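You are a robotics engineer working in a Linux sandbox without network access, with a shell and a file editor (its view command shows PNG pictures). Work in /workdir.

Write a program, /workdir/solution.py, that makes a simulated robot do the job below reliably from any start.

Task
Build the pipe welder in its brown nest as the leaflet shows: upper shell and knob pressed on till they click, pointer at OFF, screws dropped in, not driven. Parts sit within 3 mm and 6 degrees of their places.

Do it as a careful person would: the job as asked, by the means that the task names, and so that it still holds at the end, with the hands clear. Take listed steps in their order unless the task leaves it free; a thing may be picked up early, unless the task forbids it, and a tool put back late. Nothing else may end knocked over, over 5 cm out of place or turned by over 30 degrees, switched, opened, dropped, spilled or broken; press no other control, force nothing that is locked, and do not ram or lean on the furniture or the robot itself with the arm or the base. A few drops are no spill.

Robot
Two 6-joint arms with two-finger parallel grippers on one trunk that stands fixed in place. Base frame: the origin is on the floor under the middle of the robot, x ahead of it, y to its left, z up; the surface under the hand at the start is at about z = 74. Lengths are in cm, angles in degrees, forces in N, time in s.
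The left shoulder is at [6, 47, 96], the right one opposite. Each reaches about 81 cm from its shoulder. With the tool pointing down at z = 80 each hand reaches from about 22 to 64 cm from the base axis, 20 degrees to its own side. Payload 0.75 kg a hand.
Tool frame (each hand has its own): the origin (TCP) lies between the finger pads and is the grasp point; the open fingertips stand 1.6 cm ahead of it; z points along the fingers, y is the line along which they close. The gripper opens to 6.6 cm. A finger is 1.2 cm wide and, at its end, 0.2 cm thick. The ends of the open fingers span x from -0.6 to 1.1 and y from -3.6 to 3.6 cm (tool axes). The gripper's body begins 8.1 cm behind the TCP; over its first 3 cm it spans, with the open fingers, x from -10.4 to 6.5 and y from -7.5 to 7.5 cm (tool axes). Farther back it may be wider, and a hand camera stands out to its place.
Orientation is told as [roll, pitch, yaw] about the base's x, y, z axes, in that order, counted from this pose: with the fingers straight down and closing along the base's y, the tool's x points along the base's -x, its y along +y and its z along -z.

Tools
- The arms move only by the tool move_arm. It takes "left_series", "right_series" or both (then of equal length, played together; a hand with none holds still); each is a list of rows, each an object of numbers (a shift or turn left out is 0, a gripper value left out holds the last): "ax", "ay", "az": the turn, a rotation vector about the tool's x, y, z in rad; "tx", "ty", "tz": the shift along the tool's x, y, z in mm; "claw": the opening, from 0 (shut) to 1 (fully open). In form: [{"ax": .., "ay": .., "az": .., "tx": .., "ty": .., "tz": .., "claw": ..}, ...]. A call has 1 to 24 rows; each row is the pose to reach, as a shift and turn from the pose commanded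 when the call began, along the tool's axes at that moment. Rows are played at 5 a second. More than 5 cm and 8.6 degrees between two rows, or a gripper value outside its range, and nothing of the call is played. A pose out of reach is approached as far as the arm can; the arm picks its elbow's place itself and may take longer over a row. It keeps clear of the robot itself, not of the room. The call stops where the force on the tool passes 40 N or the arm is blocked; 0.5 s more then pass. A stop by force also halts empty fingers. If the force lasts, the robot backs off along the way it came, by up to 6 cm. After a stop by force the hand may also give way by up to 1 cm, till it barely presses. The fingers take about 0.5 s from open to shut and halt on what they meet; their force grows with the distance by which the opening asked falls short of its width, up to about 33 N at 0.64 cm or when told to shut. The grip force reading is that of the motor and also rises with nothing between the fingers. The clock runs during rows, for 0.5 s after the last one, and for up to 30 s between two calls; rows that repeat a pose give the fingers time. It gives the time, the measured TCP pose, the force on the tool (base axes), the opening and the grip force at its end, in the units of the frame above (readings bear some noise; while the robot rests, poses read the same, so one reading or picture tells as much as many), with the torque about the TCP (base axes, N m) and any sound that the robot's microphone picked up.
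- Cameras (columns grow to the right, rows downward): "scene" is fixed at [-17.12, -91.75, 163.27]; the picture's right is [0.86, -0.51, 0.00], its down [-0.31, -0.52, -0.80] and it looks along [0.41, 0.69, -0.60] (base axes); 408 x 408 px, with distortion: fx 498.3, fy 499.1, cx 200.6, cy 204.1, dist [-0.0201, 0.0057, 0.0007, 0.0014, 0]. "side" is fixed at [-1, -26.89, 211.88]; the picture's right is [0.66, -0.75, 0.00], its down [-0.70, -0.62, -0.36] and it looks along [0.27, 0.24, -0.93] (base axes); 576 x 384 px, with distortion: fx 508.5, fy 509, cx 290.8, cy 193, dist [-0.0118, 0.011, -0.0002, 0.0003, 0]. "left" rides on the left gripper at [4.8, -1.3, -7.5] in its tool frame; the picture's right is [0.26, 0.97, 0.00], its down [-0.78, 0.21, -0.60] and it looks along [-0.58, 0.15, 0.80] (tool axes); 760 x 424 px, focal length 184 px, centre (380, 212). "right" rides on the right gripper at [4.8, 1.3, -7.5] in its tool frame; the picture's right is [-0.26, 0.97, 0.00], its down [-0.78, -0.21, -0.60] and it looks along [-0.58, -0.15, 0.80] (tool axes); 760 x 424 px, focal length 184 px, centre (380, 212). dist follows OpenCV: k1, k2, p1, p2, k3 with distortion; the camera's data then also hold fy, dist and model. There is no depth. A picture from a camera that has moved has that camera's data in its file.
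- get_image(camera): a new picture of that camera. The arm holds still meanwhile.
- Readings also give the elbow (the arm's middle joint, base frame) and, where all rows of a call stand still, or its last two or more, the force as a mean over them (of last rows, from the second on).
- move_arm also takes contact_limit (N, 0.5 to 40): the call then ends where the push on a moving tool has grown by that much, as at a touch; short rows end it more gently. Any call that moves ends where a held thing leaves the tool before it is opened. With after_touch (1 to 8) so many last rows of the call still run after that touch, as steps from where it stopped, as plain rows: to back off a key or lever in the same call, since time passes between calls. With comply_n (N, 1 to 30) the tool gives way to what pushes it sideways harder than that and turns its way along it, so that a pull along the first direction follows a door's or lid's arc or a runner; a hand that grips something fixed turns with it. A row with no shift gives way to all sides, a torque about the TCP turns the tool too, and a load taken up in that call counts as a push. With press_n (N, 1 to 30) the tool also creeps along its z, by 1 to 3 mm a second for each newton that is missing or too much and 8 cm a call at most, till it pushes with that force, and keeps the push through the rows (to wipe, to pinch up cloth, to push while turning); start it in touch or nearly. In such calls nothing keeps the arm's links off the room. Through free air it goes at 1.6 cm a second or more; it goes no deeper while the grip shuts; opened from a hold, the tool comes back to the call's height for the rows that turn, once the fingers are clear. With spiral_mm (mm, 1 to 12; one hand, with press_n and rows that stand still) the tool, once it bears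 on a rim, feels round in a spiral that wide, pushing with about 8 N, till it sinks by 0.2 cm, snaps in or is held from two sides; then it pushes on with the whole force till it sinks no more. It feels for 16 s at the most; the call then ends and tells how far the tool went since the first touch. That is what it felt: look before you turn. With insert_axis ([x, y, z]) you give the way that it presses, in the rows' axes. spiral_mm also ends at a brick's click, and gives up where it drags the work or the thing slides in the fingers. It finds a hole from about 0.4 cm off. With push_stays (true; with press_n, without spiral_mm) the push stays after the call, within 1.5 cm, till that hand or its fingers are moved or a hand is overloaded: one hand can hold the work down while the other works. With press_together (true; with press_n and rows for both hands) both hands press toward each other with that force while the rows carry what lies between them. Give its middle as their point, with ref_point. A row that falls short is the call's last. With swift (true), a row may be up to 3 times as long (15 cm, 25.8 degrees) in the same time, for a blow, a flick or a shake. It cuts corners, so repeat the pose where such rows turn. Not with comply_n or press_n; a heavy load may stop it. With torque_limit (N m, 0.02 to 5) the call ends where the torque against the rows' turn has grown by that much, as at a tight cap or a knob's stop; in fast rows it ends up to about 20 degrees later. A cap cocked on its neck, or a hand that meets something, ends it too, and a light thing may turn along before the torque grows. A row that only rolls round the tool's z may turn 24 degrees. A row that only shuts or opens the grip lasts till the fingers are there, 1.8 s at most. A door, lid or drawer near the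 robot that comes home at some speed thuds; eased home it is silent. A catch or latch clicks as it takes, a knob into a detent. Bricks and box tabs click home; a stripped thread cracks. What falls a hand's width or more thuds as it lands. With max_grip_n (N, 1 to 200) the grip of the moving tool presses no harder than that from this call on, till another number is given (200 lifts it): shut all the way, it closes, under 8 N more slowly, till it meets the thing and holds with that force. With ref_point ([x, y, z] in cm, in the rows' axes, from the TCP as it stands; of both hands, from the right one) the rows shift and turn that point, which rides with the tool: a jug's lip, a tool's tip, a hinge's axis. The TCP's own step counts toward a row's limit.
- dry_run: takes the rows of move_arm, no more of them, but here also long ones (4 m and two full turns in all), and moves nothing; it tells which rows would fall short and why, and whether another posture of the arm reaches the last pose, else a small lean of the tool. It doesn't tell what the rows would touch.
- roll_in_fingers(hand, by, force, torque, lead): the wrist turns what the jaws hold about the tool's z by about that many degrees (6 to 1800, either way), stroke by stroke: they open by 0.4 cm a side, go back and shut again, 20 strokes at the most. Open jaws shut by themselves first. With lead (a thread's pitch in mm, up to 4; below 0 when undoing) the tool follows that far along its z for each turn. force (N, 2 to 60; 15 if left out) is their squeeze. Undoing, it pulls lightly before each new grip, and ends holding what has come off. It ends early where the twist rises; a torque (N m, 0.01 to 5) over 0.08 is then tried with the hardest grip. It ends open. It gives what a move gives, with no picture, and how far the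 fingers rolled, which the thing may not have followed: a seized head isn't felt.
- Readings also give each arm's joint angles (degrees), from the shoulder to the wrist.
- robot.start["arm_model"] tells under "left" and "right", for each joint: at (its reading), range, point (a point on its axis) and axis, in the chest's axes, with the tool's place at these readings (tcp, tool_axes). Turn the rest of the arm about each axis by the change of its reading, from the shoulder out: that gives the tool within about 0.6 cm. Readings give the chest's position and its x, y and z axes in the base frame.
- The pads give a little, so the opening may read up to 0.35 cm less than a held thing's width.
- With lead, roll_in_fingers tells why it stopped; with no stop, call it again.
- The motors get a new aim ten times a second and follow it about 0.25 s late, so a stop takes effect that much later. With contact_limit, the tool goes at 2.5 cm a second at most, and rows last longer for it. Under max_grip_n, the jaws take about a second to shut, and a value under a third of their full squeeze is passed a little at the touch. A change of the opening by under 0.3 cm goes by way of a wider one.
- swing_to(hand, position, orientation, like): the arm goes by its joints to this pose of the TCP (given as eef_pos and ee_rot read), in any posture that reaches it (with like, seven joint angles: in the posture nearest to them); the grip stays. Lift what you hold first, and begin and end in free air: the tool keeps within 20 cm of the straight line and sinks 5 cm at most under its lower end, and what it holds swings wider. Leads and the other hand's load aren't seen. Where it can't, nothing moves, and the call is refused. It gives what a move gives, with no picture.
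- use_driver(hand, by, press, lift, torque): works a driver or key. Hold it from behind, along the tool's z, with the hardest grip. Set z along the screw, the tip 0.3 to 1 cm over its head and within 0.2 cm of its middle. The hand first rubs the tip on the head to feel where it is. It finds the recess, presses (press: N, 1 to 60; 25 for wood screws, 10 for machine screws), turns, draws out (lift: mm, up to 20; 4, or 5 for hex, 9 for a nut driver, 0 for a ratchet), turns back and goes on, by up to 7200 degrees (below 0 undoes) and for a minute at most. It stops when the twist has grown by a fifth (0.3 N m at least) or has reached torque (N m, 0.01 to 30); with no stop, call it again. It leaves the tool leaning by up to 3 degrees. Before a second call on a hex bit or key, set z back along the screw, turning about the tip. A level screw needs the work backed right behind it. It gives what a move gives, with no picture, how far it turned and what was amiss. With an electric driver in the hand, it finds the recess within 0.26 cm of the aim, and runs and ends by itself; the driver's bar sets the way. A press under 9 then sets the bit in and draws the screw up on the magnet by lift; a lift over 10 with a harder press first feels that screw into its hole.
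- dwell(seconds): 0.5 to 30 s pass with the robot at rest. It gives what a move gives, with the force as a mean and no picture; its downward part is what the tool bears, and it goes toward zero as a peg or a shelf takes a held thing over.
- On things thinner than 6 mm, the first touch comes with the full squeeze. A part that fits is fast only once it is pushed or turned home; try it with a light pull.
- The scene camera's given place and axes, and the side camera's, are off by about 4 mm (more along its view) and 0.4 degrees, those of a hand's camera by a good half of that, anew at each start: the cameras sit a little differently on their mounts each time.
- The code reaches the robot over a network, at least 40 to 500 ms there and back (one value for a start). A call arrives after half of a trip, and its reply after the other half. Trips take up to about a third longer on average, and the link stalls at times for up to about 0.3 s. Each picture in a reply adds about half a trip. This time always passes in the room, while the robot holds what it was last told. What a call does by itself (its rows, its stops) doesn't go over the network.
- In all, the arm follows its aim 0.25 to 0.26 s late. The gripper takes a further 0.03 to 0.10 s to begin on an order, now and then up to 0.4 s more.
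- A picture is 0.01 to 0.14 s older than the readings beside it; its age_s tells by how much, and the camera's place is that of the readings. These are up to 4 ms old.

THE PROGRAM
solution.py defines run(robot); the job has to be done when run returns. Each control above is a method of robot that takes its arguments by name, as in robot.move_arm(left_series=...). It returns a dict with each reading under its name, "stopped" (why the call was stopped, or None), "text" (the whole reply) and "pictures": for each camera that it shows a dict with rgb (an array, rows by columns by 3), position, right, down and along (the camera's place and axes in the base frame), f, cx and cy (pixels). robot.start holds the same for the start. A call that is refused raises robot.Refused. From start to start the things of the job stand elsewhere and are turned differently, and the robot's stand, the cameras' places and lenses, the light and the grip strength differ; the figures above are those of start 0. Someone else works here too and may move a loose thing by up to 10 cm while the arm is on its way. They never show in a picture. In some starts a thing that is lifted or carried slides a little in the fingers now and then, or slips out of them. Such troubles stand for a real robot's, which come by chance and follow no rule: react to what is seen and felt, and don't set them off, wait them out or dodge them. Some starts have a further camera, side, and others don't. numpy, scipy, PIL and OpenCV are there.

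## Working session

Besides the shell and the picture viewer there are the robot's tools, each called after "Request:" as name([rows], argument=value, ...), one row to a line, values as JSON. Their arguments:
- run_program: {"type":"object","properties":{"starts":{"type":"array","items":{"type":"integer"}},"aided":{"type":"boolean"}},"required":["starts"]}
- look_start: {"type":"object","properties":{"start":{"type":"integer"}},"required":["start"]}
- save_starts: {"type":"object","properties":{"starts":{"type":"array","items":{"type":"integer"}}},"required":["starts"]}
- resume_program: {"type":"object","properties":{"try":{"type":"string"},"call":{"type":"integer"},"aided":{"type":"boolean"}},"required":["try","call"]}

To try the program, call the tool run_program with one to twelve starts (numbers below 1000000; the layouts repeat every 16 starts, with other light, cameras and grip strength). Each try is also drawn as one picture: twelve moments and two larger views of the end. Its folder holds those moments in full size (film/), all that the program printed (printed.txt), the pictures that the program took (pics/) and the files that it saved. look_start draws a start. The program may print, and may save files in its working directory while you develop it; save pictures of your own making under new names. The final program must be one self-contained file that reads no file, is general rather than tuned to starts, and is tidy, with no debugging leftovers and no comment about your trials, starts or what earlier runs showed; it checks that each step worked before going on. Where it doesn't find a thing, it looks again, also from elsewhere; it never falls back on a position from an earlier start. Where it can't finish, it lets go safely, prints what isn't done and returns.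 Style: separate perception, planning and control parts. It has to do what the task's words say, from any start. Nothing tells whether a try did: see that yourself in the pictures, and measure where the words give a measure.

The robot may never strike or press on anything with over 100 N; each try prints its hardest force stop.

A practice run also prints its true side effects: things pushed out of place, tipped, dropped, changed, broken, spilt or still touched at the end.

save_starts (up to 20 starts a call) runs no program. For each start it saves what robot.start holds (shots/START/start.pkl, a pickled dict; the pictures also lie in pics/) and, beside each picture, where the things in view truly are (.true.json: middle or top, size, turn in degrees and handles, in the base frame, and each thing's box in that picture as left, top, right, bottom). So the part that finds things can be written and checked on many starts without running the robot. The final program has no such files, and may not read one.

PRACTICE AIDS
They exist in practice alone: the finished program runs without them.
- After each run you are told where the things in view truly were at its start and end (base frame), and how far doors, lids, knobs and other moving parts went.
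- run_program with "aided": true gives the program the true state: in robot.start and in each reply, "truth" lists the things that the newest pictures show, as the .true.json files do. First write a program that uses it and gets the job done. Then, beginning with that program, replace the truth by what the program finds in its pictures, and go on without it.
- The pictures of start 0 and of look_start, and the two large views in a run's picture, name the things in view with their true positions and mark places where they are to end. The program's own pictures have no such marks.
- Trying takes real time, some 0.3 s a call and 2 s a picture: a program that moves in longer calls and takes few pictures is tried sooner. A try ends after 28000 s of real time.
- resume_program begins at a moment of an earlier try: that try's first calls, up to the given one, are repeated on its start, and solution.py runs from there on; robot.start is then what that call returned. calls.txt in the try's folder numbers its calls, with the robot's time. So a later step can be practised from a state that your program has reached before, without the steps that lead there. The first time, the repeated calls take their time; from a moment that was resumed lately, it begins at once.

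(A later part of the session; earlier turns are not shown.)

```bash
cd /workdir; cat src/db_evidence.py
```

```text
def mismatch(rgb, colour, dimmest, brightest, palest, tolerance):
    """How badly pixels fit a colour, from 0 to 1, when that may show dimmer, brighter or paler."""
    colour = np.asarray(colour, np.float32)
    level, own_level = rgb.mean(-1), colour.mean(-1) + 1e-3
    tint, own_tint = rgb - level[..., None], colour - own_level[..., None]
    strength = np.einsum("...k,...k->...", own_tint, own_tint) + 1e-3
    light = np.clip(level / own_level, dimmest, brightest)
    share = np.clip(np.einsum("...k,...k->...", tint, own_tint) / strength, palest * light, 1.15 * light)
    tint = tint - share[..., None] * own_tint
    spread = 4 + tolerance * (0.1 * level + light * np.sqrt(strength))
    misses = np.einsum("...k,...k->...", tint, tint) / spread ** 2 + ((level - light * own_level) / (4 + 0.04 * level)) ** 2
    return np.minimum(misses / 9, 1)


def tint_of(rgb):
    return np.ptp(rgb, axis=-1) / (rgb.max(-1) + 20)


class Evidence:
    """A view with its light evened out, and how little each of its pixels looks like the bare ground."""

    def __init__(self, view, ground):
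        self.view = view
        expected, walls = ground.picture(view)
        known = expected.any(2)
        self.valid = (view.hidden == 0) & (view.on_level(view.pixels(), BENCH_Z)[..., 0] > BENCH_NEAR_EDGE)
        expected = np.where(known[..., None], cv2.GaussianBlur(expected, (0, 0), 0.7), np.float32(BENCH))
        rgb = cv2.GaussianBlur(view.rgb.astype(np.float32), (0, 0), 0.6)
        sample = (known & self.valid)[::4, ::4]
        if sample.any():
            rgb /= np.median((rgb / (expected + 1))[::4, ::4][sample], axis=0) + 0.01
        ratio = rgb[::4, ::4].mean(2) / (expected[::4, ::4].mean(2) + 1)
        weight = sample * (1 - mismatch(rgb[::4, ::4], expected[::4, ::4], 0.5, 1.4, 0.6, 0.1)) + np.float32(0.02)
        light = cv2.GaussianBlur(weight * np.where(weight > 0.1, ratio, 1), (0, 0), 5) / cv2.GaussianBlur(weight, (0, 0), 5)
        rgb /= cv2.resize(light, rgb.shape[1::-1])[..., None]
        dimmest = 0.8 - 0.55 * cv2.dilate(walls.astype(np.uint8), np.ones((7, 7), np.uint8)).astype(np.float32)
        surprise = np.min([mismatch(rgb, np.roll(expected, shift, (0, 1)), dimmest, 1.05, 0.72, 0.1)
                           for shift in ((0, 0), (1, 1), (1, -1), (-1, 1), (-1, -1))], 0)
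        self.rgb, self.surprise = rgb.astype(np.float16), np.where(known, surprise, 0.6).astype(np.float16)

    def hide(self, solid, margin):
        self.valid &= self.view.mask(solid, margin) == 0

    def gain(self, where, colour):
        """How much better than the ground a part's colour explains some pixels, from -1 to 1."""
        rgb = self.rgb[where].astype(np.float32)
        misses = mismatch(rgb, colour, 0.6, 1.25 + 30 / np.mean(colour), 0.45, 0.17)
        return (self.surprise[where] - PART_HANDICAP - (1 - PART_HANDICAP) * misses) * self.valid[where]

    def worth(self, points):
        """The pixels of some points, and how well the view shows them."""
        view = self.view
        pixels, sight = view.project(points), view.eye - points
        columns, rows = np.moveaxis(np.clip(np.rint(pixels), 0, view.size - 1).astype(int), -1, 0)
        distance = np.linalg.norm(sight, axis=-1)
        shown = view.usable(pixels) & self.valid[rows, columns] & (view.local(points)[..., 2] > 2)
        return (rows, columns), shown * (sight[..., 2].clip(0) / distance * 20 / distance) ** 2


PART_HANDICAP = 0.12
LOOK_ALIKE = ["lamp keeper", "rocker switch", "mains inlet", "pointer knob"]


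class Patch:
    """The piece of a view round a point, against which poses of parts are scored by their colours."""

    def __init__(self, evidence, point, radius):
        self.evidence, self.view = evidence, evidence.view
        depth = self.view.local(point)[2]
        self.pixel_area = depth ** 3 / length(point - self.view.eye) / self.view.focal.prod()
        corners = self.view.project(point + radius * np.array(list(itertools.product((-1, 1), (-1, 1), (-0.4, 0.6)))))
        self.low, self.high = (np.clip(edge, 0, self.view.size).astype(int) for edge in (corners.min(0), corners.max(0)))
        self._gains = {}

    def gains(self, colour):
        if colour not in self._gains:
            window = np.s_[self.low[1]:self.high[1], self.low[0]:self.high[0]]
            self._gains[colour] = np.pad(self.evidence.gain(window, colour), 1)
        return self._gains[colour]

    def scores(self, solid, shifts, others=None, samples=500):
        """For each shift of a solid, the area that it explains better than the ground; and its area in view."""
        view = self.view
        corners = view.project(solid.corners())
        low, high = np.maximum(corners.min(0), self.low), np.minimum(corners.max(0), self.high)
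        if (high <= low).any():
            return np.zeros(len(shifts)), 0.0
        stride = max(0.7, np.sqrt((high - low).prod() / samples))
        pixels = np.stack(np.meshgrid(*[np.arange(a + stride / 2, b, stride) for a, b in zip(low, high)]), -1).reshape(-1, 2)
        faces, _ = cast(solid if others is None else solid + others, view.eye, view.rays(pixels))
        own = (faces >= 0) & (faces < len(solid.faces))
        pixels, faces = pixels[own], faces[own]
        centre = solid.corners().mean(0)
        moves = view.project(centre + shifts) - view.project(centre) - self.low + 1
        colours = solid.colours[faces] * np.where(solid.normals[faces, 2:] > 0.5, 1.0, 0.6)
        totals = np.zeros(len(shifts))
        for colour in set(map(tuple, colours)):
            gains = self.gains(colour)
            cells = np.clip(np.rint(pixels[(colours == colour).all(1), None] + moves), 0, np.array(gains.shape[::-1]) - 1)
            totals += gains[cells[..., 1].astype(int), cells[..., 0].astype(int)].sum(0)
        area = stride ** 2 * self.pixel_area
        return totals * area, view.usable(pixels).sum() * area

    def red_area(self, point, radius):
        """The area of red within a radius of a point that the ground doesn't account for."""
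        window = np.s_[self.low[1]:self.high[1], self.low[0]:self.high[0]]
        rgb = self.evidence.rgb[window].astype(np.float32)
        red = rgb[..., 0] - rgb[..., 1:].max(-1) > 0.22 * rgb.sum(-1) + 8
        rows, columns = np.nonzero(red & (self.evidence.surprise[window] > 0.5))
        offsets = np.c_[columns, rows] + self.low - self.view.project(point)
        return self.pixel_area * np.sum(np.sum(offsets ** 2, 1) * self.pixel_area < radius ** 2)

    def grey_share(self, point):
        """The greatest share of grey that the ground doesn't account for, on a disc as big as a screw's head."""
        ray, steps = unit(point - self.view.eye), np.arange(-0.4, 0.41, 0.05)
        across = unit(np.cross(ray, UP))
        pixels = self.view.project(point + steps[:, None, None] * np.cross(ray, across) + steps[:, None] * across)
        rgb, surprise = (cv2.remap(layer.astype(np.float32), pixels.astype(np.float32), None, cv2.INTER_LINEAR)
                         for layer in (self.evidence.rgb, self.evidence.surprise))
        grey = np.clip((0.42 - tint_of(rgb)) / 0.2, 0, 1) * (rgb.max(2) > 70) * np.clip(surprise / 0.25, 0, 1)
        radii = np.hypot(*np.meshgrid(steps, steps))
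        return cv2.filter2D(grey, -1, (radii < 0.21) / np.sum(radii < 0.21))[radii < 0.16].max()


def grid_of_shifts(reach, step):
    steps = np.arange(-round(reach / step), round(reach / step) + 1) * step
    return np.array([(x, y, 0) for x in steps for y in steps])


class Finding:
    """A pose of a part. quality is the share of its area that its colours explain; score weighs in its edges."""

    def __init__(self, name, fit, explained, area, likelihood):
        self.name, self.fit, self.place, self.area = name, fit, fit.place, area
        self.quality = explained / max(area, 0.1)
        self.score = likelihood * (max(explained, 0) + 0.15 * area) * fit.credit
        self.plausible = self.score > max(0.13 * area, 0.15 * KINDS[name].footprint)


class Spot:
    """A point on the bench where something lies, with the views that show it best."""

    def __init__(self, point, evidences, ground, backdrop, radius, count=3):
        self.point, self.ground, self.backdrop = point, ground, backdrop
        ring = point + np.r_[[(0, 0, 0)], np.c_[circle(0, 0, 0.45 * radius, 6), np.ones(6)]]
        worths = [(evidence.worth(ring)[1], evidence) for evidence in evidences]
        worths = sorted([(worth.mean() * (worth > 0).mean() ** 2, evidence) for worth, evidence in worths],
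                        key=lambda item: -item[0])
        self.patches = [Patch(evidence, point, 1.6 * radius) for worth, evidence in worths[:count]
                        if worth > 0.12 * worths[0][0]]

    def best_shift(self, kind, place, shifts, samples=500, others=None):
        totals, areas = zip(*[patch.scores(kind.shape.moved(place), shifts, others, samples) for patch in self.patches])
        totals = np.mean(totals, 0)
        return float(totals.max()), shifted(place, shifts[totals.argmax()]), float(np.mean(areas))

    def rest(self, kind, rotation, point, bias=(0, 0, 0)):
        return settle(kind, shifted(rotation, point - apply(rotation, kind.middle)), self.ground, np.asarray(bias))

    def identify(self, name):
        """The pose of a part that explains the spot best."""
        kind = KINDS[name]
        wide, fine = (grid_of_shifts(4.0, 0.5), grid_of_shifts(0.6, 0.2)) if kind.big else (
            grid_of_shifts(1.2, 0.2), grid_of_shifts(0.3, 0.1))
        rough = []
        for number, (side, turns) in enumerate(kind.sides()):
            for yaw in np.arange(0, 360 / turns, 12 if kind.big else 20):
                rotation = turn("z", yaw) @ side
                flat = shifted(rotation, self.point - apply(rotation, kind.middle))
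                flat = shifted(flat, (self.point[2] - SPOT_HEIGHT - apply(flat, kind.skin)[:, 2].min()) * UP)
                score, place, _ = self.best_shift(kind, flat, wide, 300)
                rough.append((score * likelihood_of(side), number, rotation, apply(place, kind.middle)))
        rough.sort(key=lambda item: -item[0])
        kept = [item for rank, item in enumerate(rough) if item[0] > 0.6 * rough[0][0] and
                sum(other[1] == item[1] for other in rough[:rank]) < (2 if item[1] else 6)][:12] or rough[:1]
        findings = []
        for _, number, rotation, point in kept:
            starts = []
            for bias in np.r_[[(0, 0, 0)], np.c_[circle(0, 0, 0.25 * kind.radius, 4), np.zeros(4)]]:
                place = self.rest(kind, rotation, point, bias)
                if all(angle_between(place, other) > 4 for other in starts):
                    starts.append(place)
            place = max((self.best_shift(kind, start, fine) for start in starts), key=lambda item: item[0])[1]
            findings.append(self.refine(name, place, angle_between(place, rotation) > 1.5, likelihood_of(rotation)))
        return max(findings, key=lambda finding: finding.score)

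    def refine(self, name, place, tipped, likelihood=1.0):
        kind = KINDS[name]
        loose = (4 if kind.big else 8) if tipped else 0.7
        prior = carried(belief([0.4, 0.4, 0.15 if tipped else 0.04], [loose, loose, 10]),
                        place[:3, 3] - apply(place, kind.middle))
        fit = Fit([patch.view for patch in self.patches], kind.shape, place, prior, self.backdrop,
                  (10, 6, 3, 2) if kind.big else (4, 3, 2), 5.0 if kind.big else 2.5)
        score, _, area = self.best_shift(kind, fit.place, np.zeros((1, 3)), 1500)
        if name in LOOK_ALIKE:
            red = np.mean([patch.red_area(apply(fit.place, kind.middle), 1.3) for patch in self.patches])
            likelihood *= np.interp(red, (0.01, 0.06), (0.85, 1.4) if name == "rocker switch" else (1.0, 0.7))
        return Finding(name, fit, score, area, likelihood)

    def standing(self, name, place):
        """The pose of a part that should stand in its seat or its holder, but may lean or have stuck on the way."""
        kind = KINDS[name]
        middle, floor = apply(place, kind.middle), apply(place, kind.skin)[:, 2].min()
        foot = middle * [1, 1, 0] + (floor + 0.5) * UP
        angles = (25, 45) if kind.screw else (4, 9) if kind.big else (11, 22, 33)
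        ways = [((0, 0), lift) for lift in (0.45, 0.9)] + list(itertools.product(
            np.vstack([circle(0, 0, angle, 8) for angle in angles]), (1.1, 1.75) if kind.screw else (0.0, 0.45, 0.9)))
        rough = []
        for lean, lift in ways:
            tipped = pose(foot, spin(np.radians([*lean, 0]))) @ pose(-foot) @ place
            tipped = shifted(tipped, (floor + lift - apply(tipped, kind.skin)[:, 2].min()) * UP)
            rough.append(self.best_shift(kind, tipped, grid_of_shifts(0.1, 0.1), 300, self.backdrop))
        findings = [self._stood(name, place, 0.1, 2.0, 1.0)] + [
            self._stood(name, start, 0.12, 4.0, 0.6 if kind.screw else 0.78)
            for _, start, _ in sorted(rough, key=lambda item: -item[0])[:4]]
        return max(findings, key=lambda found: (kind.screw and found.plausible, found.score))

    def _stood(self, name, start, shift, turning, likelihood):
        """The finding of a standing part near a pose, give or take a shift and a turn."""
        kind = KINDS[name]
        prior = carried(belief(shift, turning), start[:3, 3] - apply(start, kind.middle))
        fit = Fit([patch.view for patch in self.patches], kind.shape, start, prior, self.backdrop,
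                  (6, 4, 3, 2) if kind.big else (4, 3, 2), 3.0 if kind.big else 2.0)
        score, _, area = self.best_shift(kind, fit.place, np.zeros((1, 3)), 1500, self.backdrop)
        found = Finding(name, fit, score, area, likelihood)
        found.score = likelihood * fit.support * (1.5 + found.quality)
        found.plausible = fit.support + 0.4 * max(found.quality, 0) > 0.27
        if kind.screw:
            head = apply(start, 2.6 * UP)
            shares = [patch.grey_share(head) for patch in self.patches if patch.evidence.worth(head[None])[1][0] > 0]
            found.plausible = fit.support > 0.17 and sum(shares) > 0.55 * len(shares)
            note("share", np.array(shares), fit.support, found.score, lean_of(start), start[2, 3])
        return found


SPOT_HEIGHT = 0.6


def likelihood_of(side):
    """Parts mostly stand upright, and seldom on their heads."""
    return float(np.interp(lean_of(side), (0, 90, 180), (1.0, 0.88, 0.7)))


class Stock:
    """Finds the loose parts in some views."""

    CELL = 0.25

    def __init__(self, scene, views, names):
        fixed = [(BENCH_TOP + STATION).moved(scene.station)] + scene.solids(without=names)
        self.scene, self.ground = scene, Relief(scene.station, fixed)
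        self.backdrop = join([BENCH_TOP.moved(scene.station), PLATES.moved(scene.station)])
        self.evidences = [Evidence(view, self.ground) for view in views]
        self.hide((LEAFLET + block(-21.5, 21.5, 4, 20, 0, 0.3, WHITE)).moved(scene.leaflet), 5)
        x, y = np.meshgrid(np.arange(-58, 48, self.CELL), np.arange(-21, 38, self.CELL))
        self.points = apply(scene.station, np.stack([x, y, 0 * x], -1))
        below = self.ground.height(self.points.reshape(-1, 3), 0.0)[0].reshape(x.shape)
        self.points[..., 2] += cv2.morphologyEx(below, cv2.MORPH_OPEN, np.ones((11, 11), np.uint8)) + SPOT_HEIGHT

    def hide(self, solid, margin=3):
        for evidence in self.evidences:
            evidence.hide(solid, margin)

    def chart(self, colours):
        """For each point of the bench, how clearly the views show one of some colours there."""
        total, weight = np.zeros(self.points.shape[:2]), 0.05
        for evidence in self.evidences:
            (rows, columns), worth = evidence.worth(self.points)
            odd = (evidence.surprise[rows, columns] > 0.15) & (worth > 0)
            where = rows[odd], columns[odd]
            total[odd] += worth[odd] * np.max([evidence.gain(where, shade * np.array(colour)).clip(0)
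                                               for colour in colours for shade in (1.0, 0.6)], 0)
            weight = weight + worth
        return total / weight

    def peaks(self, name, count, near=None, reach=0.0):
        """The points at which a part's colours show best."""
        kind = KINDS[name]
        chart = cv2.GaussianBlur(self.chart(kind.colours), (0, 0), 0.28 * kind.radius / self.CELL)
        if near is not None:
            chart[np.linalg.norm(self.points - near, axis=2) > reach] = 0
        found = []
        while len(found) < count and chart.max() > (0.02 if not found else max(0.02, 0.12 * found[0][0])):
            point = self.points[np.unravel_index(chart.argmax(), chart.shape)]
            found.append((chart.max(), point))
            chart[np.linalg.norm(self.points - point, axis=2) < 1.1 * kind.radius] = 0
        return found

    def spot(self, point, radius):
        return Spot(point, self.evidences, self.ground, self.backdrop, radius)

    def assign(self, names, near=None, reach=0.0, expected=None):
        """The findings that share out the spots among some parts so as to explain the most. One may be expected."""
        points, findings = [], {}
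        for row, name in enumerate(names):
            radius = KINDS[name].radius
            for _, point in self.peaks(name, 2 if KINDS[name].big else 4, near, reach):
                finding = self.spot(point, radius).identify(name)
                middle = apply(finding.place, KINDS[name].middle)
                column = next((k for k, other in enumerate(points) if length((other - middle)[:2]) < 0.8 * radius), len(points))
                points[column:column + 1] = points[column:column + 1] or [middle]
                if finding.plausible and finding.score > getattr(findings.get((row, column)), "score", 0):
                    findings[row, column] = finding
        scores = np.zeros((len(names), len(points)))
        for cell, finding in findings.items():
            scores[cell] = finding.score * (1.3 if finding.name == expected else 1.0)
        return {names[row]: findings[row, column] for row, column in zip(*linear_sum_assignment(-scores))
                if (row, column) in findings}

    def take(self, names, near=None, reach=0.0):
        """Finds some parts, the big ones first."""
        found = self.assign([name for name in names if KINDS[name].big], near, reach)
        for finding in found.values():
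            self.hide(KINDS[finding.name].shape.moved(finding.place))
        return {**found, **self.assign([name for name in names if not KINDS[name].big], near, reach)}
```

```bash
cd /workdir; cat src/dc_screw.py src/d_scene.py src/da_station.py
```

```text
class RodSight:
    """A thin held part in some pictures. The fingers hide most of its edges, so it is found by its two ends,
    which stay put in the pictures while the ground moves.

    head and end tell how far its upper and lower ends lie from where they are expected, across the picture
    and up along the part. place is its expected pose in the last view.
    """

    STEP = 0.025
    HEAD = PIVOT = np.array([0.0, 0.0, 2.56])

    def __init__(self, views, place):
        self.views, self.place = views, place
        ray = unit(apply(place, self.HEAD / 2) - views[-1].eye)
        across = unit(np.cross(place[:3, 2], ray))
        self.axes = np.array([across, np.cross(ray, across)])
        self.slant = float(place[:3, 2] @ self.axes[1])
        self.head, self.end = np.zeros((2, 2))
        self.head_noise = self.end_noise = 1.0

    def _colours(self, point, offsets):
        pixels = self.views[-1].project(apply(self.place, point) + offsets @ self.axes)
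        return np.array([view.colours(pixels) for view in self.views])

    def pose(self, slide, swing, closing):
        """The part's likeliest pose, if it may have slid and its tip swung by so much since it was last measured."""
        pivot = apply(self.place, self.PIVOT)
        information = belief(slide, np.degrees(swing / self.PIVOT[2])) + np.outer(*[np.r_[closing, 0, 0, 0] / 0.02] * 2)
        pull = np.zeros(6)
        for point, offset, noise in ((self.HEAD, self.head, self.head_noise), (np.zeros(3), self.end, self.end_noise)):
            rows = np.c_[self.axes, np.cross(apply(self.place, point) - pivot, self.axes)] / noise
            information, pull = information + rows.T @ rows, pull + rows.T @ offset / noise
        return nudged(self.place @ pose(self.PIVOT), np.linalg.solve(information, pull)) @ pose(-self.PIVOT)


class ScrewSight(RodSight):
    """A held screw. Its shank shows as a band of one colour, unlike what lies to either side of it.

    sunk: how much of it a hole hides. clarity: how sharply the band ends.
    """

    CONTRASTS = np.array([[0.12, 0.12, 0.12], [0.7, -0.7, 0], [0.45, 0.45, -0.9]])

    def __init__(self, views, place, sunk=0.0):
        super().__init__(views, place)
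        span = (self.HEAD[2] - sunk) * self.slant
        rises, sides = np.arange(max(span - 0.6, 0.3), -1.0, -self.STEP), np.arange(-0.7, 0.71, self.STEP)
        middles = np.stack(np.broadcast_arrays(sides[:, None] * (1 - rises / max(span, 0.7)), rises), -1)
        votes = self._votes(sunk * UP, middles, (rises > 0.15) & (rises < 0.8))
        scores = np.cumsum(votes, 1) * self.STEP - 0.4 * rises ** 2 - 1.0 * sides[:, None] ** 2
        side, end = np.unravel_index(scores.argmax(), scores.shape)
        self.end = middles[side, end] - [0, 0.04]
        self.clarity = float(votes[side, max(end - 12, 0):end + 1].mean() - votes[side, end:end + 12].mean())
        self.end_noise = 0.05 / np.clip(self.clarity, 0.1, 0.9) ** 1.5

    def _votes(self, origin, middles, shank):
        """For points on some lines from the head, how much more they look like its shank than like the ground."""
        left, *inner, right = (self._colours(origin, middles + [side, 0]) @ self.CONTRASTS.T
                               for side in (-0.25, -0.06, 0, 0.06, 0.25))
        inner, between = np.mean(inner, 0), right - left
        spread = np.sum(between ** 2, -1)
        ground = left + np.clip(np.sum((inner - left) * between, -1) / (spread + 1), 0.1, 0.9)[..., None] * between
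        own = np.median(inner[:, :, shank], (0, 2))[:, None]
        contrast = own - ground
        strength = np.sum(contrast ** 2, -1)
        share = np.clip(np.sum((inner - ground) * contrast, -1) / (strength + 1), 0, 1)
        grey = np.interp(np.linalg.norm(own[..., 1:], axis=-1) / (own[..., 0] + 5), (0.8, 1.8), (1, 0))
        return ((2 * share * grey - 1) * strength / (strength + 200 + 0.15 * spread)).mean(0)


class StemSight(RodSight):
    """A held indicator. Its ends are where its hue stops."""

    HEAD, PIVOT = np.array([0.0, 0.0, 2.8]), np.array([0.0, 0.0, 1.95])

    def __init__(self, views, place, kind):
        super().__init__(views, place)
        extent = (apply(place, kind.shape.corners()) - apply(place, self.PIVOT)) @ self.axes[1]
        rises = np.arange(extent.min() - 1.0, extent.max() + 0.6, self.STEP)
        offsets = np.stack(np.broadcast_arrays(np.array([-0.12, 0, 0.12])[:, None], rises), -1)
        colours, channel = self._colours(self.PIVOT, offsets), int(np.argmax(kind.colours[0]))
        rest = np.delete(colours, channel, -1).max(-1) * (1.25 if channel == 0 else 1.0)
        hue = (colours[..., channel] - rest) / (colours.sum(-1) + 40)
        hue = hue.max(1).min(0)
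        own = np.median(hue[np.abs(rises) < 0.2])
        if own > 0.06:
            votes = np.clip(hue / own - 0.55, -0.25, 0.25) * self.STEP
            sums = np.cumsum(votes)
            head = rises[(sums - 0.1 * (rises - extent.max()) ** 2).argmax()] - extent.max() + 0.04
            end = rises[(sums + 0.05 * (rises - extent.min()) ** 2).argmin()] - extent.min() - 0.13
            if abs(end) > 0.2:
                self.head, self.end, self.head_noise, self.end_noise = np.array([0, head]), np.array([0, end]), 0.15, 0.08


class Litter(Stock):
    """Finds a fallen screw. It shows as a short grey streak, unlike the ground round it, with one end thicker.

    PATTERN: points along and across the screw from its middle, and how much a streak counts at each.
    """

    CELL = 0.125
    PATTERN = np.array([(along, 0, 0.1) for along in np.linspace(-1.15, 1.25, 10)]
                       + [(along, side, -0.04) for along in np.linspace(-1.2, 0.6, 6) for side in (-0.36, 0.36)]
                       + [(along, side, 0.03) for along in (1.12, 1.28) for side in (-0.17, 0.17)]
                       + [(along, side, -0.06) for along in (-1.15, -0.95) for side in (-0.22, 0.22)]
                       + [(along, 0, -0.1) for along in (-2.0, -1.7, -1.5, 1.55, 1.75, 2.0)]
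                       + [(1.2, side, -0.04) for side in (-0.5, 0.5)])

    def __init__(self, scene, views, name):
        super().__init__(scene, views, [name])
        self.hide(join([LABEL.moved(scene.seat("upper shell"))] + [
            KINDS[other].shape.moved(scene.places[other]) for other in scene.seated if KINDS[other].weight]), 1)
        self.kind, self.streaks = KINDS[name], [self._streaks(evidence) for evidence in self.evidences]
        level, highest = (self.ground.height(self.points.reshape(-1, 3), margin)[0].reshape(self.points.shape[:2])
                          for margin in (0.0, 0.7))
        self.points[..., 2] = scene.station[2, 3] + level + 0.22
        brink = apply(inverse(scene.station), self.points)[..., 1] < BENCH_EDGE
        self.uneven = np.clip(2 * (highest - cv2.erode(level, np.ones((9, 9), np.uint8)) + brink) - 0.3, 0, 1)

    @staticmethod
    def _streaks(evidence):
        """How much each pixel looks like a thin grey thing."""
        rgb = evidence.rgb.clip(0, 255).astype(np.uint8)
        own, ground = rgb.astype(np.float32), cv2.medianBlur(rgb, 15).astype(np.float32)
        tint, ground_tint = tint_of(own), tint_of(ground)
        brighter = (own - ground).mean(2) / (ground.mean(2) + 20)
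        contrast = np.hypot(np.maximum(brighter / 0.22, -brighter / 0.7),
                            (ground_tint - tint).clip(0) / (0.008 + 0.4 * ground_tint))
        grey = np.clip((0.12 + 0.9 * ground_tint - tint) / 0.1, 0, 1) * np.clip((own.max(2) - 45) / 25, 0, 1)
        return contrast.clip(0, 1) * grey * np.clip(0.6 + 10 * evidence.surprise.astype(np.float32), 0, 1)

    def _seen(self, points):
        """How clearly the views show a streak at some points."""
        total, weight = 0.0, 0.1
        for evidence, streaks in zip(self.evidences, self.streaks):
            worth, pixels = evidence.worth(points)[1], evidence.view.project(points).astype(np.float32)
            total, weight = total + worth * cv2.remap(streaks, pixels, None, cv2.INTER_LINEAR), weight + worth
        return total / weight

    def _improve(self, flat):
        """The best score and pose near a guess: a screw's middle, and the yaw and the slope toward its head."""
        guess, changes = flat, np.array(list(itertools.product((0, -1, 1), repeat=5))) * [0.15, 0.15, 0.2, 0.12, 0.18]
        for step in (1, 1, 0.6, 0.6, 0.35, 0.35, 0.2):
            guesses = guess + step * changes
            axes = Rotation.from_euler("yz", guesses[:, [4, 3]] * [-1, 1]).as_matrix().transpose(0, 2, 1)
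            scores = self._seen(guesses[:, None, :3] + self.PATTERN[:, :2] @ axes[:, :2]) @ self.PATTERN[:, 2]
            scores -= np.abs(guesses - flat) @ [0, 0, 0.15, 0, 0.12] + (guesses[:, 2] < flat[2] - 0.07)
            guess = guesses[scores.argmax()]
        if (np.abs(guess - flat)[[2, 4]] < 0.2).all():
            guess[[2, 4]] = flat[[2, 4]]
        place = flat_pose(*guess[:3], np.degrees(guess[3])) @ turn("y", 90 - np.degrees(guess[4]))
        return scores.max(), place @ pose(-self.kind.middle)

    def find(self, near, reach):
        """The pose of the screw within reach of a point, or None."""
        inside = np.linalg.norm((self.points - near)[..., :2], axis=2) < reach
        if not inside.any() or not self.evidences:
            return None
        window = tuple(np.s_[max(cells.min() - 17, 0):cells.max() + 18] for cells in np.nonzero(inside))
        points, uneven, yaws, scores = self.points[window], self.uneven[window], np.arange(0, 360, 10), []
        chart = self._seen(points).astype(np.float32)
        for yaw in yaws:
            kernel = np.zeros((35, 35), np.float32)
            cells = np.rint(self.PATTERN[:, :2] @ turn("z", -yaw)[:2, :2] / self.CELL).astype(int) + 17
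            np.add.at(kernel, (cells[:, 1], cells[:, 0]), self.PATTERN[:, 2])
            scores.append(cv2.filter2D(chart, -1, kernel))
        best = np.where(inside[window], np.max(scores, 0) - 0.12 * uneven, -1)
        yaws, found = yaws[np.argmax(scores, 0)] + yaw_of(self.scene.station), []
        while len(found) < 10 and best.max() > -1:
            cell = np.unravel_index(best.argmax(), best.shape)
            for flip in (0, 180):
                score, place = self._improve(np.r_[points[cell], np.radians(yaws[cell] + flip), 0.05])
                found.append((score - 0.2 * uneven[cell], place))
            best[np.linalg.norm((points - points[cell])[..., :2], axis=2) < 1.5] = -1
        score, place = max(found, key=lambda item: item[0])
        note("litter", score, apply(inverse(self.scene.station), apply(place, self.kind.middle)), lean_of(place), found=found)
        return place if score > 0.5 else None


class Relief:
    """The height and the colour of everything on the bench, on a grid in the station's frame."""

    CELL = 0.1
    CORNER = np.array([-62.0, -32.0])
    SIZE = (1240, 760)

    def __init__(self, station, solids):
        self.station, self.to_station = station, inverse(station)
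        solid = join(solids).moved(self.to_station)
        self.tops, self.colours = np.r_[0, solid.faces[..., 2].max(1).clip(0)], np.r_[[(0, 0, 0)], solid.colours]
        self.faces = np.zeros(self.SIZE[::-1], np.uint16)
        cells = np.rint((solid.faces[..., :2] - self.CORNER) / self.CELL * 8).astype(np.int32)
        for face in np.argsort(self.tops[1:]):
            cv2.fillConvexPoly(self.faces, cells[face], int(face + 1), cv2.LINE_8, 3)
        self.heights = self.tops.astype(np.float32)[self.faces]
        self._grown = {}

    def picture(self, view):
        """The colours that a view should show (black where they aren't known), and where it shows side walls."""
        lens = np.array([[view.focal[0], 0, view.centre[0]], [0, view.focal[1], view.centre[1]], [0, 0, 1]])
        seen, levels = np.zeros(view.hidden.shape, np.uint16), np.zeros(view.hidden.shape, np.float32)
        for level in np.arange(0, min(self.tops.max(), 6.0), 0.2):
            plane = np.c_[self.station[:3, :2] * self.CELL, apply(self.station, np.r_[self.CORNER, level]) - view.eye]
            faces = cv2.warpPerspective(self.faces, lens @ view.camera[:3, :3].T @ plane, tuple(map(int, view.size)),
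                                        flags=cv2.INTER_NEAREST)
            hit = (self.tops > level - 0.05)[faces]
            seen[hit], levels[hit] = faces[hit], level
        seen[view.rays(view.pixels())[..., 2] > -0.2] = 0
        return self.colours.astype(np.float32)[seen], self.tops[seen] > levels + 0.18

    def height(self, points, margin):
        """The greatest height within a margin round each point, and the points' own heights."""
        if margin not in self._grown:
            size = 2 * int(round(margin / self.CELL)) + 1
            disc = cv2.getStructuringElement(cv2.MORPH_ELLIPSE if margin < 1 else cv2.MORPH_RECT, (size, size))
            self._grown[margin] = cv2.dilate(self.heights, disc)
        local = apply(self.to_station, points)
        cells = np.clip(np.rint((local[:, :2] - self.CORNER) / self.CELL).astype(int), 0, np.array(self.SIZE) - 1)
        return self._grown[margin][cells[:, 1], cells[:, 0]], local[:, 2]

    def room(self, points, margin):
        """How far some points could sink before one of them met something."""
        below, own = self.height(points, margin)
        return float((own - below).min())


def settle(kind, place, ground, bias=(0, 0, 0)):
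    """The pose in which a part comes to rest on the ground: flat, or tipped over a step.

    bias shifts its centre of weight.
    """
    for step in range(3):
        points, centre = apply(place, kind.skin), apply(place, kind.middle)
        below, own = ground.height(points, 0.0)
        if np.ptp(below) < 0.1 and step == 0:
            return shifted(place, (below - own).max() * UP)
        near = below - own > (below - own).max() - 1.2
        levers = (points[near] - centre - bias)[:, :2]
        limit = 0.1 if kind.big else 0.22
        lift, *slope = linprog([1, 0, 0], -np.c_[np.ones(len(levers)), levers], (own - below)[near],
                               bounds=[(None, None), (-limit, limit), (-limit, limit)]).x
        pivot = centre + bias
        place = pose(pivot + lift * UP, spin([slope[1], -slope[0], 0])) @ pose(-pivot) @ place
        if length(slope) < 0.03:
            break
    return place


class Scene:
    """Where the station and the parts are, as far as that is known."""

    def __init__(self, station):
        self.station = station
        self.leaflet = station @ flat_pose(-2, 18, 0)
        self.places = {name: station @ kind.home for name, kind in KINDS.items() if kind.home is not None}
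        self.seated = []

    def shell(self):
        return self.places["lower shell"] if "lower shell" in self.seated else self.station @ SHELL_IN_NEST

    def seat(self, name):
        return (self.station @ SHELL_IN_NEST if name == "lower shell" else self.shell()) @ KINDS[name].seat

    def seat_part(self, name, place=None):
        """Notes a part as seated. If its place was measured, all that is built moves with it."""
        self.places[name] = self.seat(name)
        self.seated += [] if name in self.seated else [name]
        if place is not None:
            self.places.update({other: place @ inverse(KINDS[name].seat) @ KINDS[other].seat for other in self.seated})

    def loose(self):
        """The parts that lie about, or whose places aren't known."""
        return [name for name, kind in KINDS.items() if name not in self.seated and not self.at_home(name)]

    def at_home(self, name):
        home = KINDS[name].home
        return home is not None and name in self.places and length((self.station @ home - self.places[name])[:3, 3]) < 0.6

    def in_seat(self, name):
        """Whether a part sits in its seat. One with a catch rests a little high until it is pressed."""
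        kind = KINDS[name]
        aside, lift, turned = kind.offset(self.places[name], self.seat(name))
        return aside < 0.28 and lift < (0.45 if kind.buttons else 0.28) and turned < (6 if kind.big else 9)

    def over_seat(self, name):
        """Whether a part has gone part of the way into its seat."""
        aside, lift, turned = KINDS[name].offset(self.places[name], self.seat(name))
        return aside < 0.45 and lift < 1.6 and turned < (13 if KINDS[name].big else 22)

    def stands(self, name):
        """The poses in which something holds a part: its seat, and its holder if it has one."""
        return [self.seat(name)] + ([] if KINDS[name].home is None else [self.station @ KINDS[name].home])

    def middle(self, name):
        return apply(self.places[name], KINDS[name].middle)

    def solids(self, without=(), near=None, radius=12.0):
        return [KINDS[name].shape.moved(place) for name, place in self.places.items() if name not in without
                and (near is None or length(self.middle(name) - near) < radius + KINDS[name].radius)]

    def backdrop(self, without=(), near=None, radius=6.0):
        """What may stand before or behind a part."""
        return join([(BENCH_TOP + STATION).moved(self.station)] + self.solids(without, near, radius))

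    def relief(self, without=()):
        return Relief(self.station, [STATION.moved(self.station), LEAFLET_ROOM.moved(self.leaflet)]
                      + self.solids(without))


def find_station(pictures):
    """The station's pose, roughly, from the brown plates in some pictures, and how well they match (0 to 1)."""
    cell, corner = 0.5, np.array([-10.0, -100.0])
    grid = np.stack(np.meshgrid(np.arange(240), np.arange(400)), -1) * cell + corner
    points = np.concatenate([grid, np.full(grid.shape[:2] + (1,), BENCH_Z + 0.8)], 2)
    total, count = 0.0, 1e-3
    for view in map(View, pictures):
        pixels = view.project(points)
        colours, seen = view.colours(pixels), view.usable(pixels) & (view.local(points)[..., 2] > 1)
        seen &= colours.max(2) > 45
        redness = (colours[..., 0] - colours[..., 1]) / (colours.sum(2) + 20)
        total, count = total + seen * np.clip((redness - 0.09) / 0.05, -1, 1), count + seen
    brown = (total / count).astype(np.float32)
    best = (-1.0, None)
    for yaw in np.arange(-120, -59, 1.5):
        local = apply(turn("z", -yaw), points[:201, :121] - points[100, 60])
        inside, near = (np.any([(local[..., 0] > x0 - rim) & (local[..., 0] < x1 + rim) & (local[..., 1] > y0 - rim)
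                                & (local[..., 1] < y1 + rim) for x0, x1, y0, y1, _ in (NEST, RACK, REST)], 0)
                        for rim in (0.0, 3.0))
        pattern = inside / inside.sum() - (near & ~inside) / (near & ~inside).sum()
        _, score, _, (column, row) = cv2.minMaxLoc(cv2.matchTemplate(brown, pattern.astype(np.float32), cv2.TM_CCORR))
        best = max(best, (score / 2, flat_pose(*grid[row + 100, column + 60], BENCH_Z, yaw)), key=lambda item: item[0])
    return best[::-1]


def find_leaflet(views, station):
    """The pose of the leaflet behind the station, from its bright rim in some views."""
    rim = [((x, 0.3), (x, -0.9)) for x in np.linspace(-19, 19, 12)]
    rim += [((side * 20.6, y), (side * 22.0, y)) for side in (-1, 1) for y in (1, 3, 5, 8)]
    rim = apply(turn("x", LEAFLET_SLOPE), np.concatenate([rim, np.zeros((len(rim), 2, 1))], 2))

    def best(xs, ys, yaws):
        places = np.array([station @ flat_pose(x, y, 0, yaw) for x, y, yaw in itertools.product(xs, ys, yaws)])
        points = np.einsum("pij,nkj->pnki", places[:, :3, :3], rim) + places[:, None, None, :3, 3]
        total, count = 0.0, 1.0
        for view in views:
            pixels = view.project(points)
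            seen = (view.usable(pixels) & (view.local(points)[..., 2] > 3)).all(2)
            levels = np.log(view.colours(pixels).min(3) + 20)
            total, count = total + seen * np.clip(4 * (levels[..., 0] - levels[..., 1]), -1, 1), count + seen
        return inverse(station) @ places[(total / count).mean(1).argmax()]

    rough = best(np.arange(-14, 8.1, 1.1), np.arange(17, 30, 0.8), np.arange(-21, 22, 3))
    steps = np.linspace(-1, 1, 7)
    return station @ best(rough[0, 3] + 1.2 * steps, rough[1, 3] + 0.9 * steps, yaw_of(rough) + 3 * steps)
```

```bash
cd /workdir; cat src/h_plan.py; grep -n -i "screw\|knob" src/b_shapes.py
```

```text
# ======================================================================================
# Planning: grasps, and ways to bring a part to its seat
# ======================================================================================


def finger_points(gap):
    """Points on the fingers, in the tool's frame."""
    points = []
    for rise in np.r_[np.arange(0, 2.5, 0.2), np.arange(2.5, 7.1, 0.75)]:
        inner, outer = gap / 2 + FINGER_TAPER * rise, gap / 2 + 0.2 + 0.43 * min(rise, 5.6)
        xs = np.linspace(-0.13 - 0.365 * rise, 0.84 + (0.2 if rise < 5 else 0.3) * rise, 5 + int(rise))
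        points += [(x, sign * y, TIP_Z - rise) for x in xs for y in (inner, outer) for sign in (-1, 1)]
    return np.array(points)


BODY_POINTS = np.array([(x, y, z) for z in (-8.1, -11.1, -15.0) for x, half in (
    (-10.4, 3.0), (-8.0, 3.0), (-5.5, 3.0), (-3.0, 7.5), (0.0, 7.5), (3.0, 7.5), (4.8, 3.5), (6.5, 3.5))
                        for y in np.linspace(-half, half, 7)])
BODY_GUARD = np.array([(9.1, 0, -9), (-6, 0, -9)] + [(x, side * y, -9) for side in (-1, 1)
                                                     for x, y in ((0, 10.7), (7, 7.5), (-4.5, 7.5))])
STAND_EDGE = 15.2
LEANS = (0, 8, -8, 16, -16, 24, -24, 32, -32, 40, -38, 46, -44, 52)
OPENING, LETTING_GO = 0.9, 0.36
SHALLOW_BITE = np.array([-0.35, 0.0, -0.15])
DETOUR = 20.0


class Grasp:
    """A way to hold a part: hand is the tool's pose in the part's frame, bite the point's offset from the fingertips."""

    def __init__(self, cost, point, yaw, width, lean, bite, spare, opening=OPENING):
        self.cost, self.point, self.width, self.lean, self.spare = cost, np.array(point, float), width, lean, spare
        self.opening = opening
        self.hand = pose(point) @ turn("z", yaw - 90) @ DOWN @ turn("y", -lean) @ pose(-TIP - bite)

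    def gap(self, twist=0.0):
        """The opening with which the fingers come down."""
        return min(self.width + self.opening + abs(twist) / 40, FULL_GAP)

    def twisted(self, place, twist):
        """The pose into which the closing fingers turn a part."""
        pivot = apply(place, self.point)
        return pose(pivot) @ turn("z", twist) @ pose(-pivot) @ place


def grasps_of(kind, upright=True):
    leans = LEANS if upright else LEANS + (90, -90, 70, -70, 110, -110, 136, -136, 128, -128, 142, -142)
    bites = [(12 * back, kind.bite + back * UP) for back in ((0,) if upright else (0, 0.2, 0.35))]
    costs = {lean: kind.big * max(0, abs(lean) - 20) for lean in leans}
    if kind.screw:
        bites = bites[:1] + [(6, SHALLOW_BITE)] * (not upright)
        costs = {lean: 30 * (lean < 16) + 1.2 * max(0, lean - 32) * (lean < 56) for lean in leans if 0 <= lean <= 90}
    opening = OPENING if upright else 0.5
    return [Grasp(3 * rank + extra + cost, point, yaw + flip, width, lean, bite, rank >= len(kind.grips), opening)
            for rank, (point, yaw, width) in enumerate(kind.grips + kind.spare) for flip in (0, 180)
            for lean, cost in costs.items() for extra, bite in bites]


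def tool_lean(tool):
    return 180 - lean_of(tool)


class Judge:
    """Rates poses of a hand among the things on the bench. Lower is better; None means impossible."""

    def __init__(self, relief):
        self.relief = relief
        self._fingers = {}

    def fingers_room(self, tool, gap, margin):
        gap = round(gap, 1)
        if gap not in self._fingers:
            self._fingers[gap] = finger_points(gap)
        return self.relief.room(apply(tool, self._fingers[gap]), margin)

    def widest(self, tool, width):
        """How wide there is room to open the fingers round a part."""
        spare = next((spare for spare in (1.2, 0.9, 0.7, 0.5) if self.fingers_room(tool, width + spare, 0.1) > 0), LETTING_GO)
        return min(width + spare, FULL_GAP)

    def opening(self, tool, least):
        """The opening with which the fingers best come down round a part."""
        spare = next((spare for spare in (0.9, 0.6, 0.3) if self.fingers_room(tool, least + spare, 0.4) > 0), 0)
        return min(least + spare, FULL_GAP)

    def reach(self, arm, tool, lift):
        chain = arm.chain
        if chain.stretch(tool) < -4:
            return None
        for height in (lift, 0):
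            joints = arm.calibration.joints(shifted(tool, height * UP))
            read = chain.forward(joints)
            if not chain.reaches(read, 0.7) or apply(read, BODY_GUARD)[:, 0].min() < STAND_EDGE:
                return None
        return (4 * max(0.0, 2.5 - chain.stretch(read)) + 1.5 * max(0.0, joints[1] - 65)
                + 0.2 * max(0.0, abs(joints[5]) - 140) + 0.5 * max(0.0, 30 - joints[4]))

    def hand(self, arm, tool, gap, lift, sink=0.0):
        """sink: how much higher than planned the hand may let go."""
        if tool[2, 2] > -0.56 or abs(tool[2, 1]) > 0.45:
            return None
        cost = self.reach(arm, tool, lift)
        if cost is None or self.relief.room(apply(tool, BODY_POINTS), 0.6) < 0.3:
            return None
        for margin, penalty in ((0.4, 0), (0.2, 4), (0.1, 10), (0.0, 25)):
            if self.fingers_room(tool, gap, margin) + sink > 0.02:
                return cost + penalty + 40 * abs(tool[2, 1])
        return None

    def best(self, arm, hand, places, gap, lift, lean_cost, sink=0.0):
        """The cost and the best of some poses of a part that look alike."""
        rated = []
        for place in places:
            tool = place @ hand
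            cost = self.hand(arm, tool, gap, lift, sink)
            if cost is not None:
                spun = abs(arm.chain.solve(tool)[5])
                rated.append((cost + lean_cost * tool_lean(tool) + 0.01 * spun, place))
        return min(rated, key=lambda item: item[0]) if rated else (None, None)

    def vantage(self, arm, point, distance, slope, spun, gap):
        """A free pose from which the camera has a point in view; slope tells how obliquely."""
        bearing = arm.chain.bearing(point)
        options = itertools.product(range(-20, 57, 4), range(-90, 91, 15), (0, 3, 6), (0, 2, 4, 6))
        for lean, swivel, farther, outward in sorted(options, key=lambda item: np.abs(item) @ (0.1, 0.05, 0.7, 0.7)):
            tool = turn("z", bearing) @ turn("y", -lean) @ turn("z", spun + swivel) @ DOWN
            aim = [4.8 - slope * (distance + farther), 0, distance + farther - 7.5]
            tool = shifted(tool, point + [outward, 0, 0] - apply(tool, aim))
            cost = self.reach(arm, tool, 0)
            if cost is not None and cost < 3 and self.relief.room(apply(tool, BODY_POINTS), 1.5) > 1.5 and \
                    self.fingers_room(tool, gap, 1.0) > 1:
                return tool
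        return None

    def pressing(self, arms, point):
        """The arm and the pose with which shut fingertips best press on a point, or None."""
        rated = []
        for arm, lean in itertools.product(arms, LEANS[:9]):
            hand = Grasp(0, (0, 0, 0.5 * abs(np.sin(np.radians(lean)))), 0, 0, lean, 0, False).hand
            cost, place = self.best(arm, hand, [flat_pose(*point, yaw) for yaw in range(0, 360, 20)], 0, 3.0, 0.5, 0.2)
            if cost is not None:
                rated.append((cost, arm, place @ hand))
        return min(rated, key=lambda item: item[0])[1:] if rated else None


class Move:
    """One pick and place: the arm, the grasp, and the part's pose before and after.

    twist: how far the closing fingers turn the part.
    """

    def __init__(self, cost, arm, grasp, start, twist, goal=None, to_seat=False):
        self.cost, self.arm, self.grasp, self.start, self.twist = cost, arm, grasp, start, twist
        self.goal, self.to_seat = goal, to_seat

    def ending(self, cost, goal, to_seat):
        return Move(self.cost + cost, self.arm, self.grasp, self.start, self.twist, goal, to_seat)


def cheapest(moves):
    return min((move for move in moves if move is not None), key=lambda move: move.cost, default=None)


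class Planner:
    """Finds the next move for a part: straight to its seat, or to a free spot from which that is easier.

    Grasps like those that have failed count as dearer.
    """

    def __init__(self, scene, arms, name, failed=()):
        self.scene, self.arms, self.name, self.kind = scene, arms, name, KINDS[name]
        self.judge = Judge(scene.relief(without=[name]))
        self.place = scene.places[name]
        self.grasps = grasps_of(self.kind, lean_of(self.place) < 45)
        for grasp, other in itertools.product(self.grasps, failed):
            grasp.cost += (other.width == grasp.width) * (10 if abs(other.lean - grasp.lean) < 10 else 5)
        seats = [scene.seat(name) @ twist for twist in self.kind.alike()]
        self.endings = []
        fitting = [grasp for grasp in self.grasps if not (grasp.spare and (self.kind.stands or self.kind.screw))]
        for arm, grasp in itertools.product(arms, fitting):
            cost, goal = self.judge.best(arm, grasp.hand, seats, grasp.width + LETTING_GO, self.kind.entry + 1.5, 0.35,
                                         self.kind.drop if self.kind.screw else min(0.3, self.kind.entry / 2))
            if cost is not None:
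                self.endings.append((cost + 2 * DETOUR * grasp.spare, arm, grasp, goal))
        self.endings.sort(key=lambda item: item[0] + item[2].cost)

    def pick(self, arm, grasp, place, twists=(0,), sink=0.0):
        for twist in twists:
            starts = [place @ alike for alike in self.kind.alike(True)]
            turned = [grasp.twisted(start, twist) for start in starts] if twist else starts
            cost, best = self.judge.best(arm, grasp.hand, turned, grasp.gap(twist), 3.0, 0.2, sink)
            if cost is not None:
                start = next(start for start, other in zip(starts, turned) if other is best)
                return Move(cost + grasp.cost + abs(twist), arm, grasp, start, twist)
        return None

    def picks(self, twists=(0,), sink=0.0):
        """The ways to take the part up as it lies, the best first."""
        moves = [self.pick(arm, grasp, self.place, twists, sink) for arm in self.arms for grasp in self.grasps]
        return sorted(filter(None, moves), key=lambda move: move.cost)

    def put(self, picks, spots):
        """The best move that sets the part down in one of some poses."""
        rated = [(pick, self.judge.best(pick.arm, pick.grasp.hand, spots, pick.grasp.gap(), 3.0, 0.2)) for pick in picks]
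        return cheapest(pick.ending(cost + DETOUR, spot, False) for pick, (cost, spot) in rated if cost is not None)

    def direct(self, place):
        best = None
        for cost, arm, grasp, goal in self.endings:
            if best is not None and cost + grasp.cost >= best.cost:
                break
            pick = self.pick(arm, grasp, place)
            best = cheapest([best, pick and pick.ending(cost, goal, True)])
        return best

    def free_spots(self, side, near):
        """Poses of the part on one of its sides, on level ground with room round them, nearest to a point first."""
        kind, relief = self.kind, self.judge.relief
        side = shifted(side, -apply(side, kind.middle) * [1, 1, 0] - apply(side, kind.skin)[:, 2].min() * UP)
        body = np.unique(np.round(apply(side, kind.skin) * [2, 2, 0]) / 2, axis=0)
        base = body * (0.6 if kind.big else 2.0)
        grid = np.array(list(itertools.product(np.arange(-36, 39, 2.0), np.arange(-15, 12, 2.0), [0.0])))
        grid[:, 2] = relief.height(apply(self.scene.station, grid), 0.0)[0]
        for x, y, level in grid[np.argsort(np.linalg.norm(apply(self.scene.station, grid) - near, axis=1))]:
            for yaw in range(0, 360, 30) if level < 1.1 else ():
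                spot = flat_pose(x, y, level, yaw)
                points, spot = apply(spot, body), self.scene.station @ spot
                if points[:, 1].min() > BENCH_EDGE + 1 and points[:, 0].max() < 40 and \
                        relief.room(apply(spot, body), 0.8 if kind.big else 1.8) > -0.1 and \
                        relief.height(apply(spot, base), 0.0)[0].min() > level - 0.1:
                    yield spot @ side

    def detour(self, to_beat, twists=(0,)):
        """The best move to an upright pose from which the part can go to its seat."""
        picks = [pick for pick in self.picks(twists) if abs(pick.grasp.lean) < 56][:14]
        if not picks or not self.endings:
            return None
        best, floor = None, DETOUR + picks[0].cost + self.endings[0][0]
        for count, spot in enumerate(self.free_spots(pose(), self.place[:3, 3]) if floor < to_beat else ()):
            way = 0.05 * length(spot[:3, 3] - self.place[:3, 3]) + 0.01 * count
            if floor + way + 2 >= to_beat:
                break
            move = self.put(picks, [spot])
            onward = self.direct(spot) if move is not None and move.cost + way < to_beat else None
            if onward is not None and move.cost + onward.cost + way < to_beat:
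                best, to_beat = move, move.cost + onward.cost + way
        return best

    def turn_round(self):
        """A move that lays a fallen part so that it can then be stood up, or taken to its seat."""
        picks = (self.picks() or self.picks(sink=0.2))[:30]
        sides = [side for side, _ in self.kind.sides() if 45 < lean_of(side) < 135]
        if picks and lean_of(self.place) < 135:
            alike = [side @ twist for side in sides for twist in self.kind.alike(True)]
            sides = [min(alike, key=lambda side: (side @ picks[0].grasp.hand)[2, 2])]
        elif self.kind.turns == ROUND:
            sides = [side @ twist for side in sides for twist in self.kind.alike()[::2]]
        standing = [grasp for grasp in self.grasps if 36 < abs(grasp.lean) < 56]
        for side in sides if picks else ():
            handy = picks[0].arm.chain.shoulder * [1, 0.6, 0] + [32, 0, BENCH_Z]
            for spot in itertools.islice(self.free_spots(side, handy), 240):
                move = self.put(picks, [spot])
                if move is not None and not self.kind.stands:
                    if self.direct(spot):
                        return move
                elif move is not None:
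                    onward = filter(None, (self.pick(move.arm, grasp, spot) for grasp in standing))
                    upright = [shifted(turn("z", yaw), apply(spot, self.kind.middle) * [1, 1, 0]
                                       + apply(spot, self.kind.skin)[:, 2].min() * UP) for yaw in range(0, 360, 30)]
                    if self.put(list(onward), upright):
                        return move
        return None

    def put_back(self, move, held):
        """A move that stands a held part on the bench, with the hand turned as it was meant to be if need be."""
        for hand in (inverse(held), move.grasp.hand):
            for spot in itertools.islice(self.free_spots(pose(), self.place[:3, 3]), 600):
                if self.judge.hand(move.arm, spot @ hand, move.grasp.gap(), 3.0) is not None:
                    return Move(0, move.arm, move.grasp, self.place, 0, spot @ hand @ held)
        return Move(0, move.arm, move.grasp, self.place, 0, move.start @ move.grasp.hand @ held)

    def next_move(self):
        if not self.kind.stands:
            return self.direct(self.place) or (self.turn_round() if lean_of(self.place) > 45 else None)
        if lean_of(self.place) > 45:
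            return self.detour(np.inf) or self.turn_round()
        direct = self.direct(self.place)
        return self.detour(np.inf if direct is None else direct.cost) or direct or self.detour(np.inf, (14, -14, 28, -28))
37:def plate(bounds, colour, screw_colour):
41:    heads = [decal(circle(x, y, 0.4, 10), top + 0.05, screw_colour)
72:SCREW_HOLES = [(-4.735, 4.935), (-5.17, 0.16), (-6.26, -4.875), (-3.362, -4.995), (5.24, 3.445)]
108:                + [boss.at(x, y) for x, y in SCREW_HOLES])
118:                + [decal(circle(*SCREW_HOLES[number], 0.185, 10), top, hole) for number in (1, 4)]
119:                + [lathe([(0.362, 1.2), (0.362, top + 0.01)], YELLOW, 12).at(*SCREW_HOLES[number])
180:    "pointer knob": join([lathe([(1.3, 0), (1.3, 0.86), (1.22, 1.0)], DARK, 24),
183:    "screw": lathe([(0.15, 0), (0.15, 2.5), (0.275, 2.5), (0.275, 2.62), (0.17, 2.72)], STEEL, 10),
211:        self.big, self.screw, self.stem = self.radius > 4, shape == "screw", shape.endswith("indicator")
266:    "pointer knob": Kind("pointer knob", (-4.955, -2.775, 3.85), 0.65, 1, [((0, 0, 1.1), 90, 0.56)]
269:KINDS.update({"screw %d" % (number + 1): Kind("screw", hole + (1.86,), 1.95, ROUND, [((0, 0, 2.56), 0, 0.55)],
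272:              for number, hole in enumerate(SCREW_HOLES)})
```

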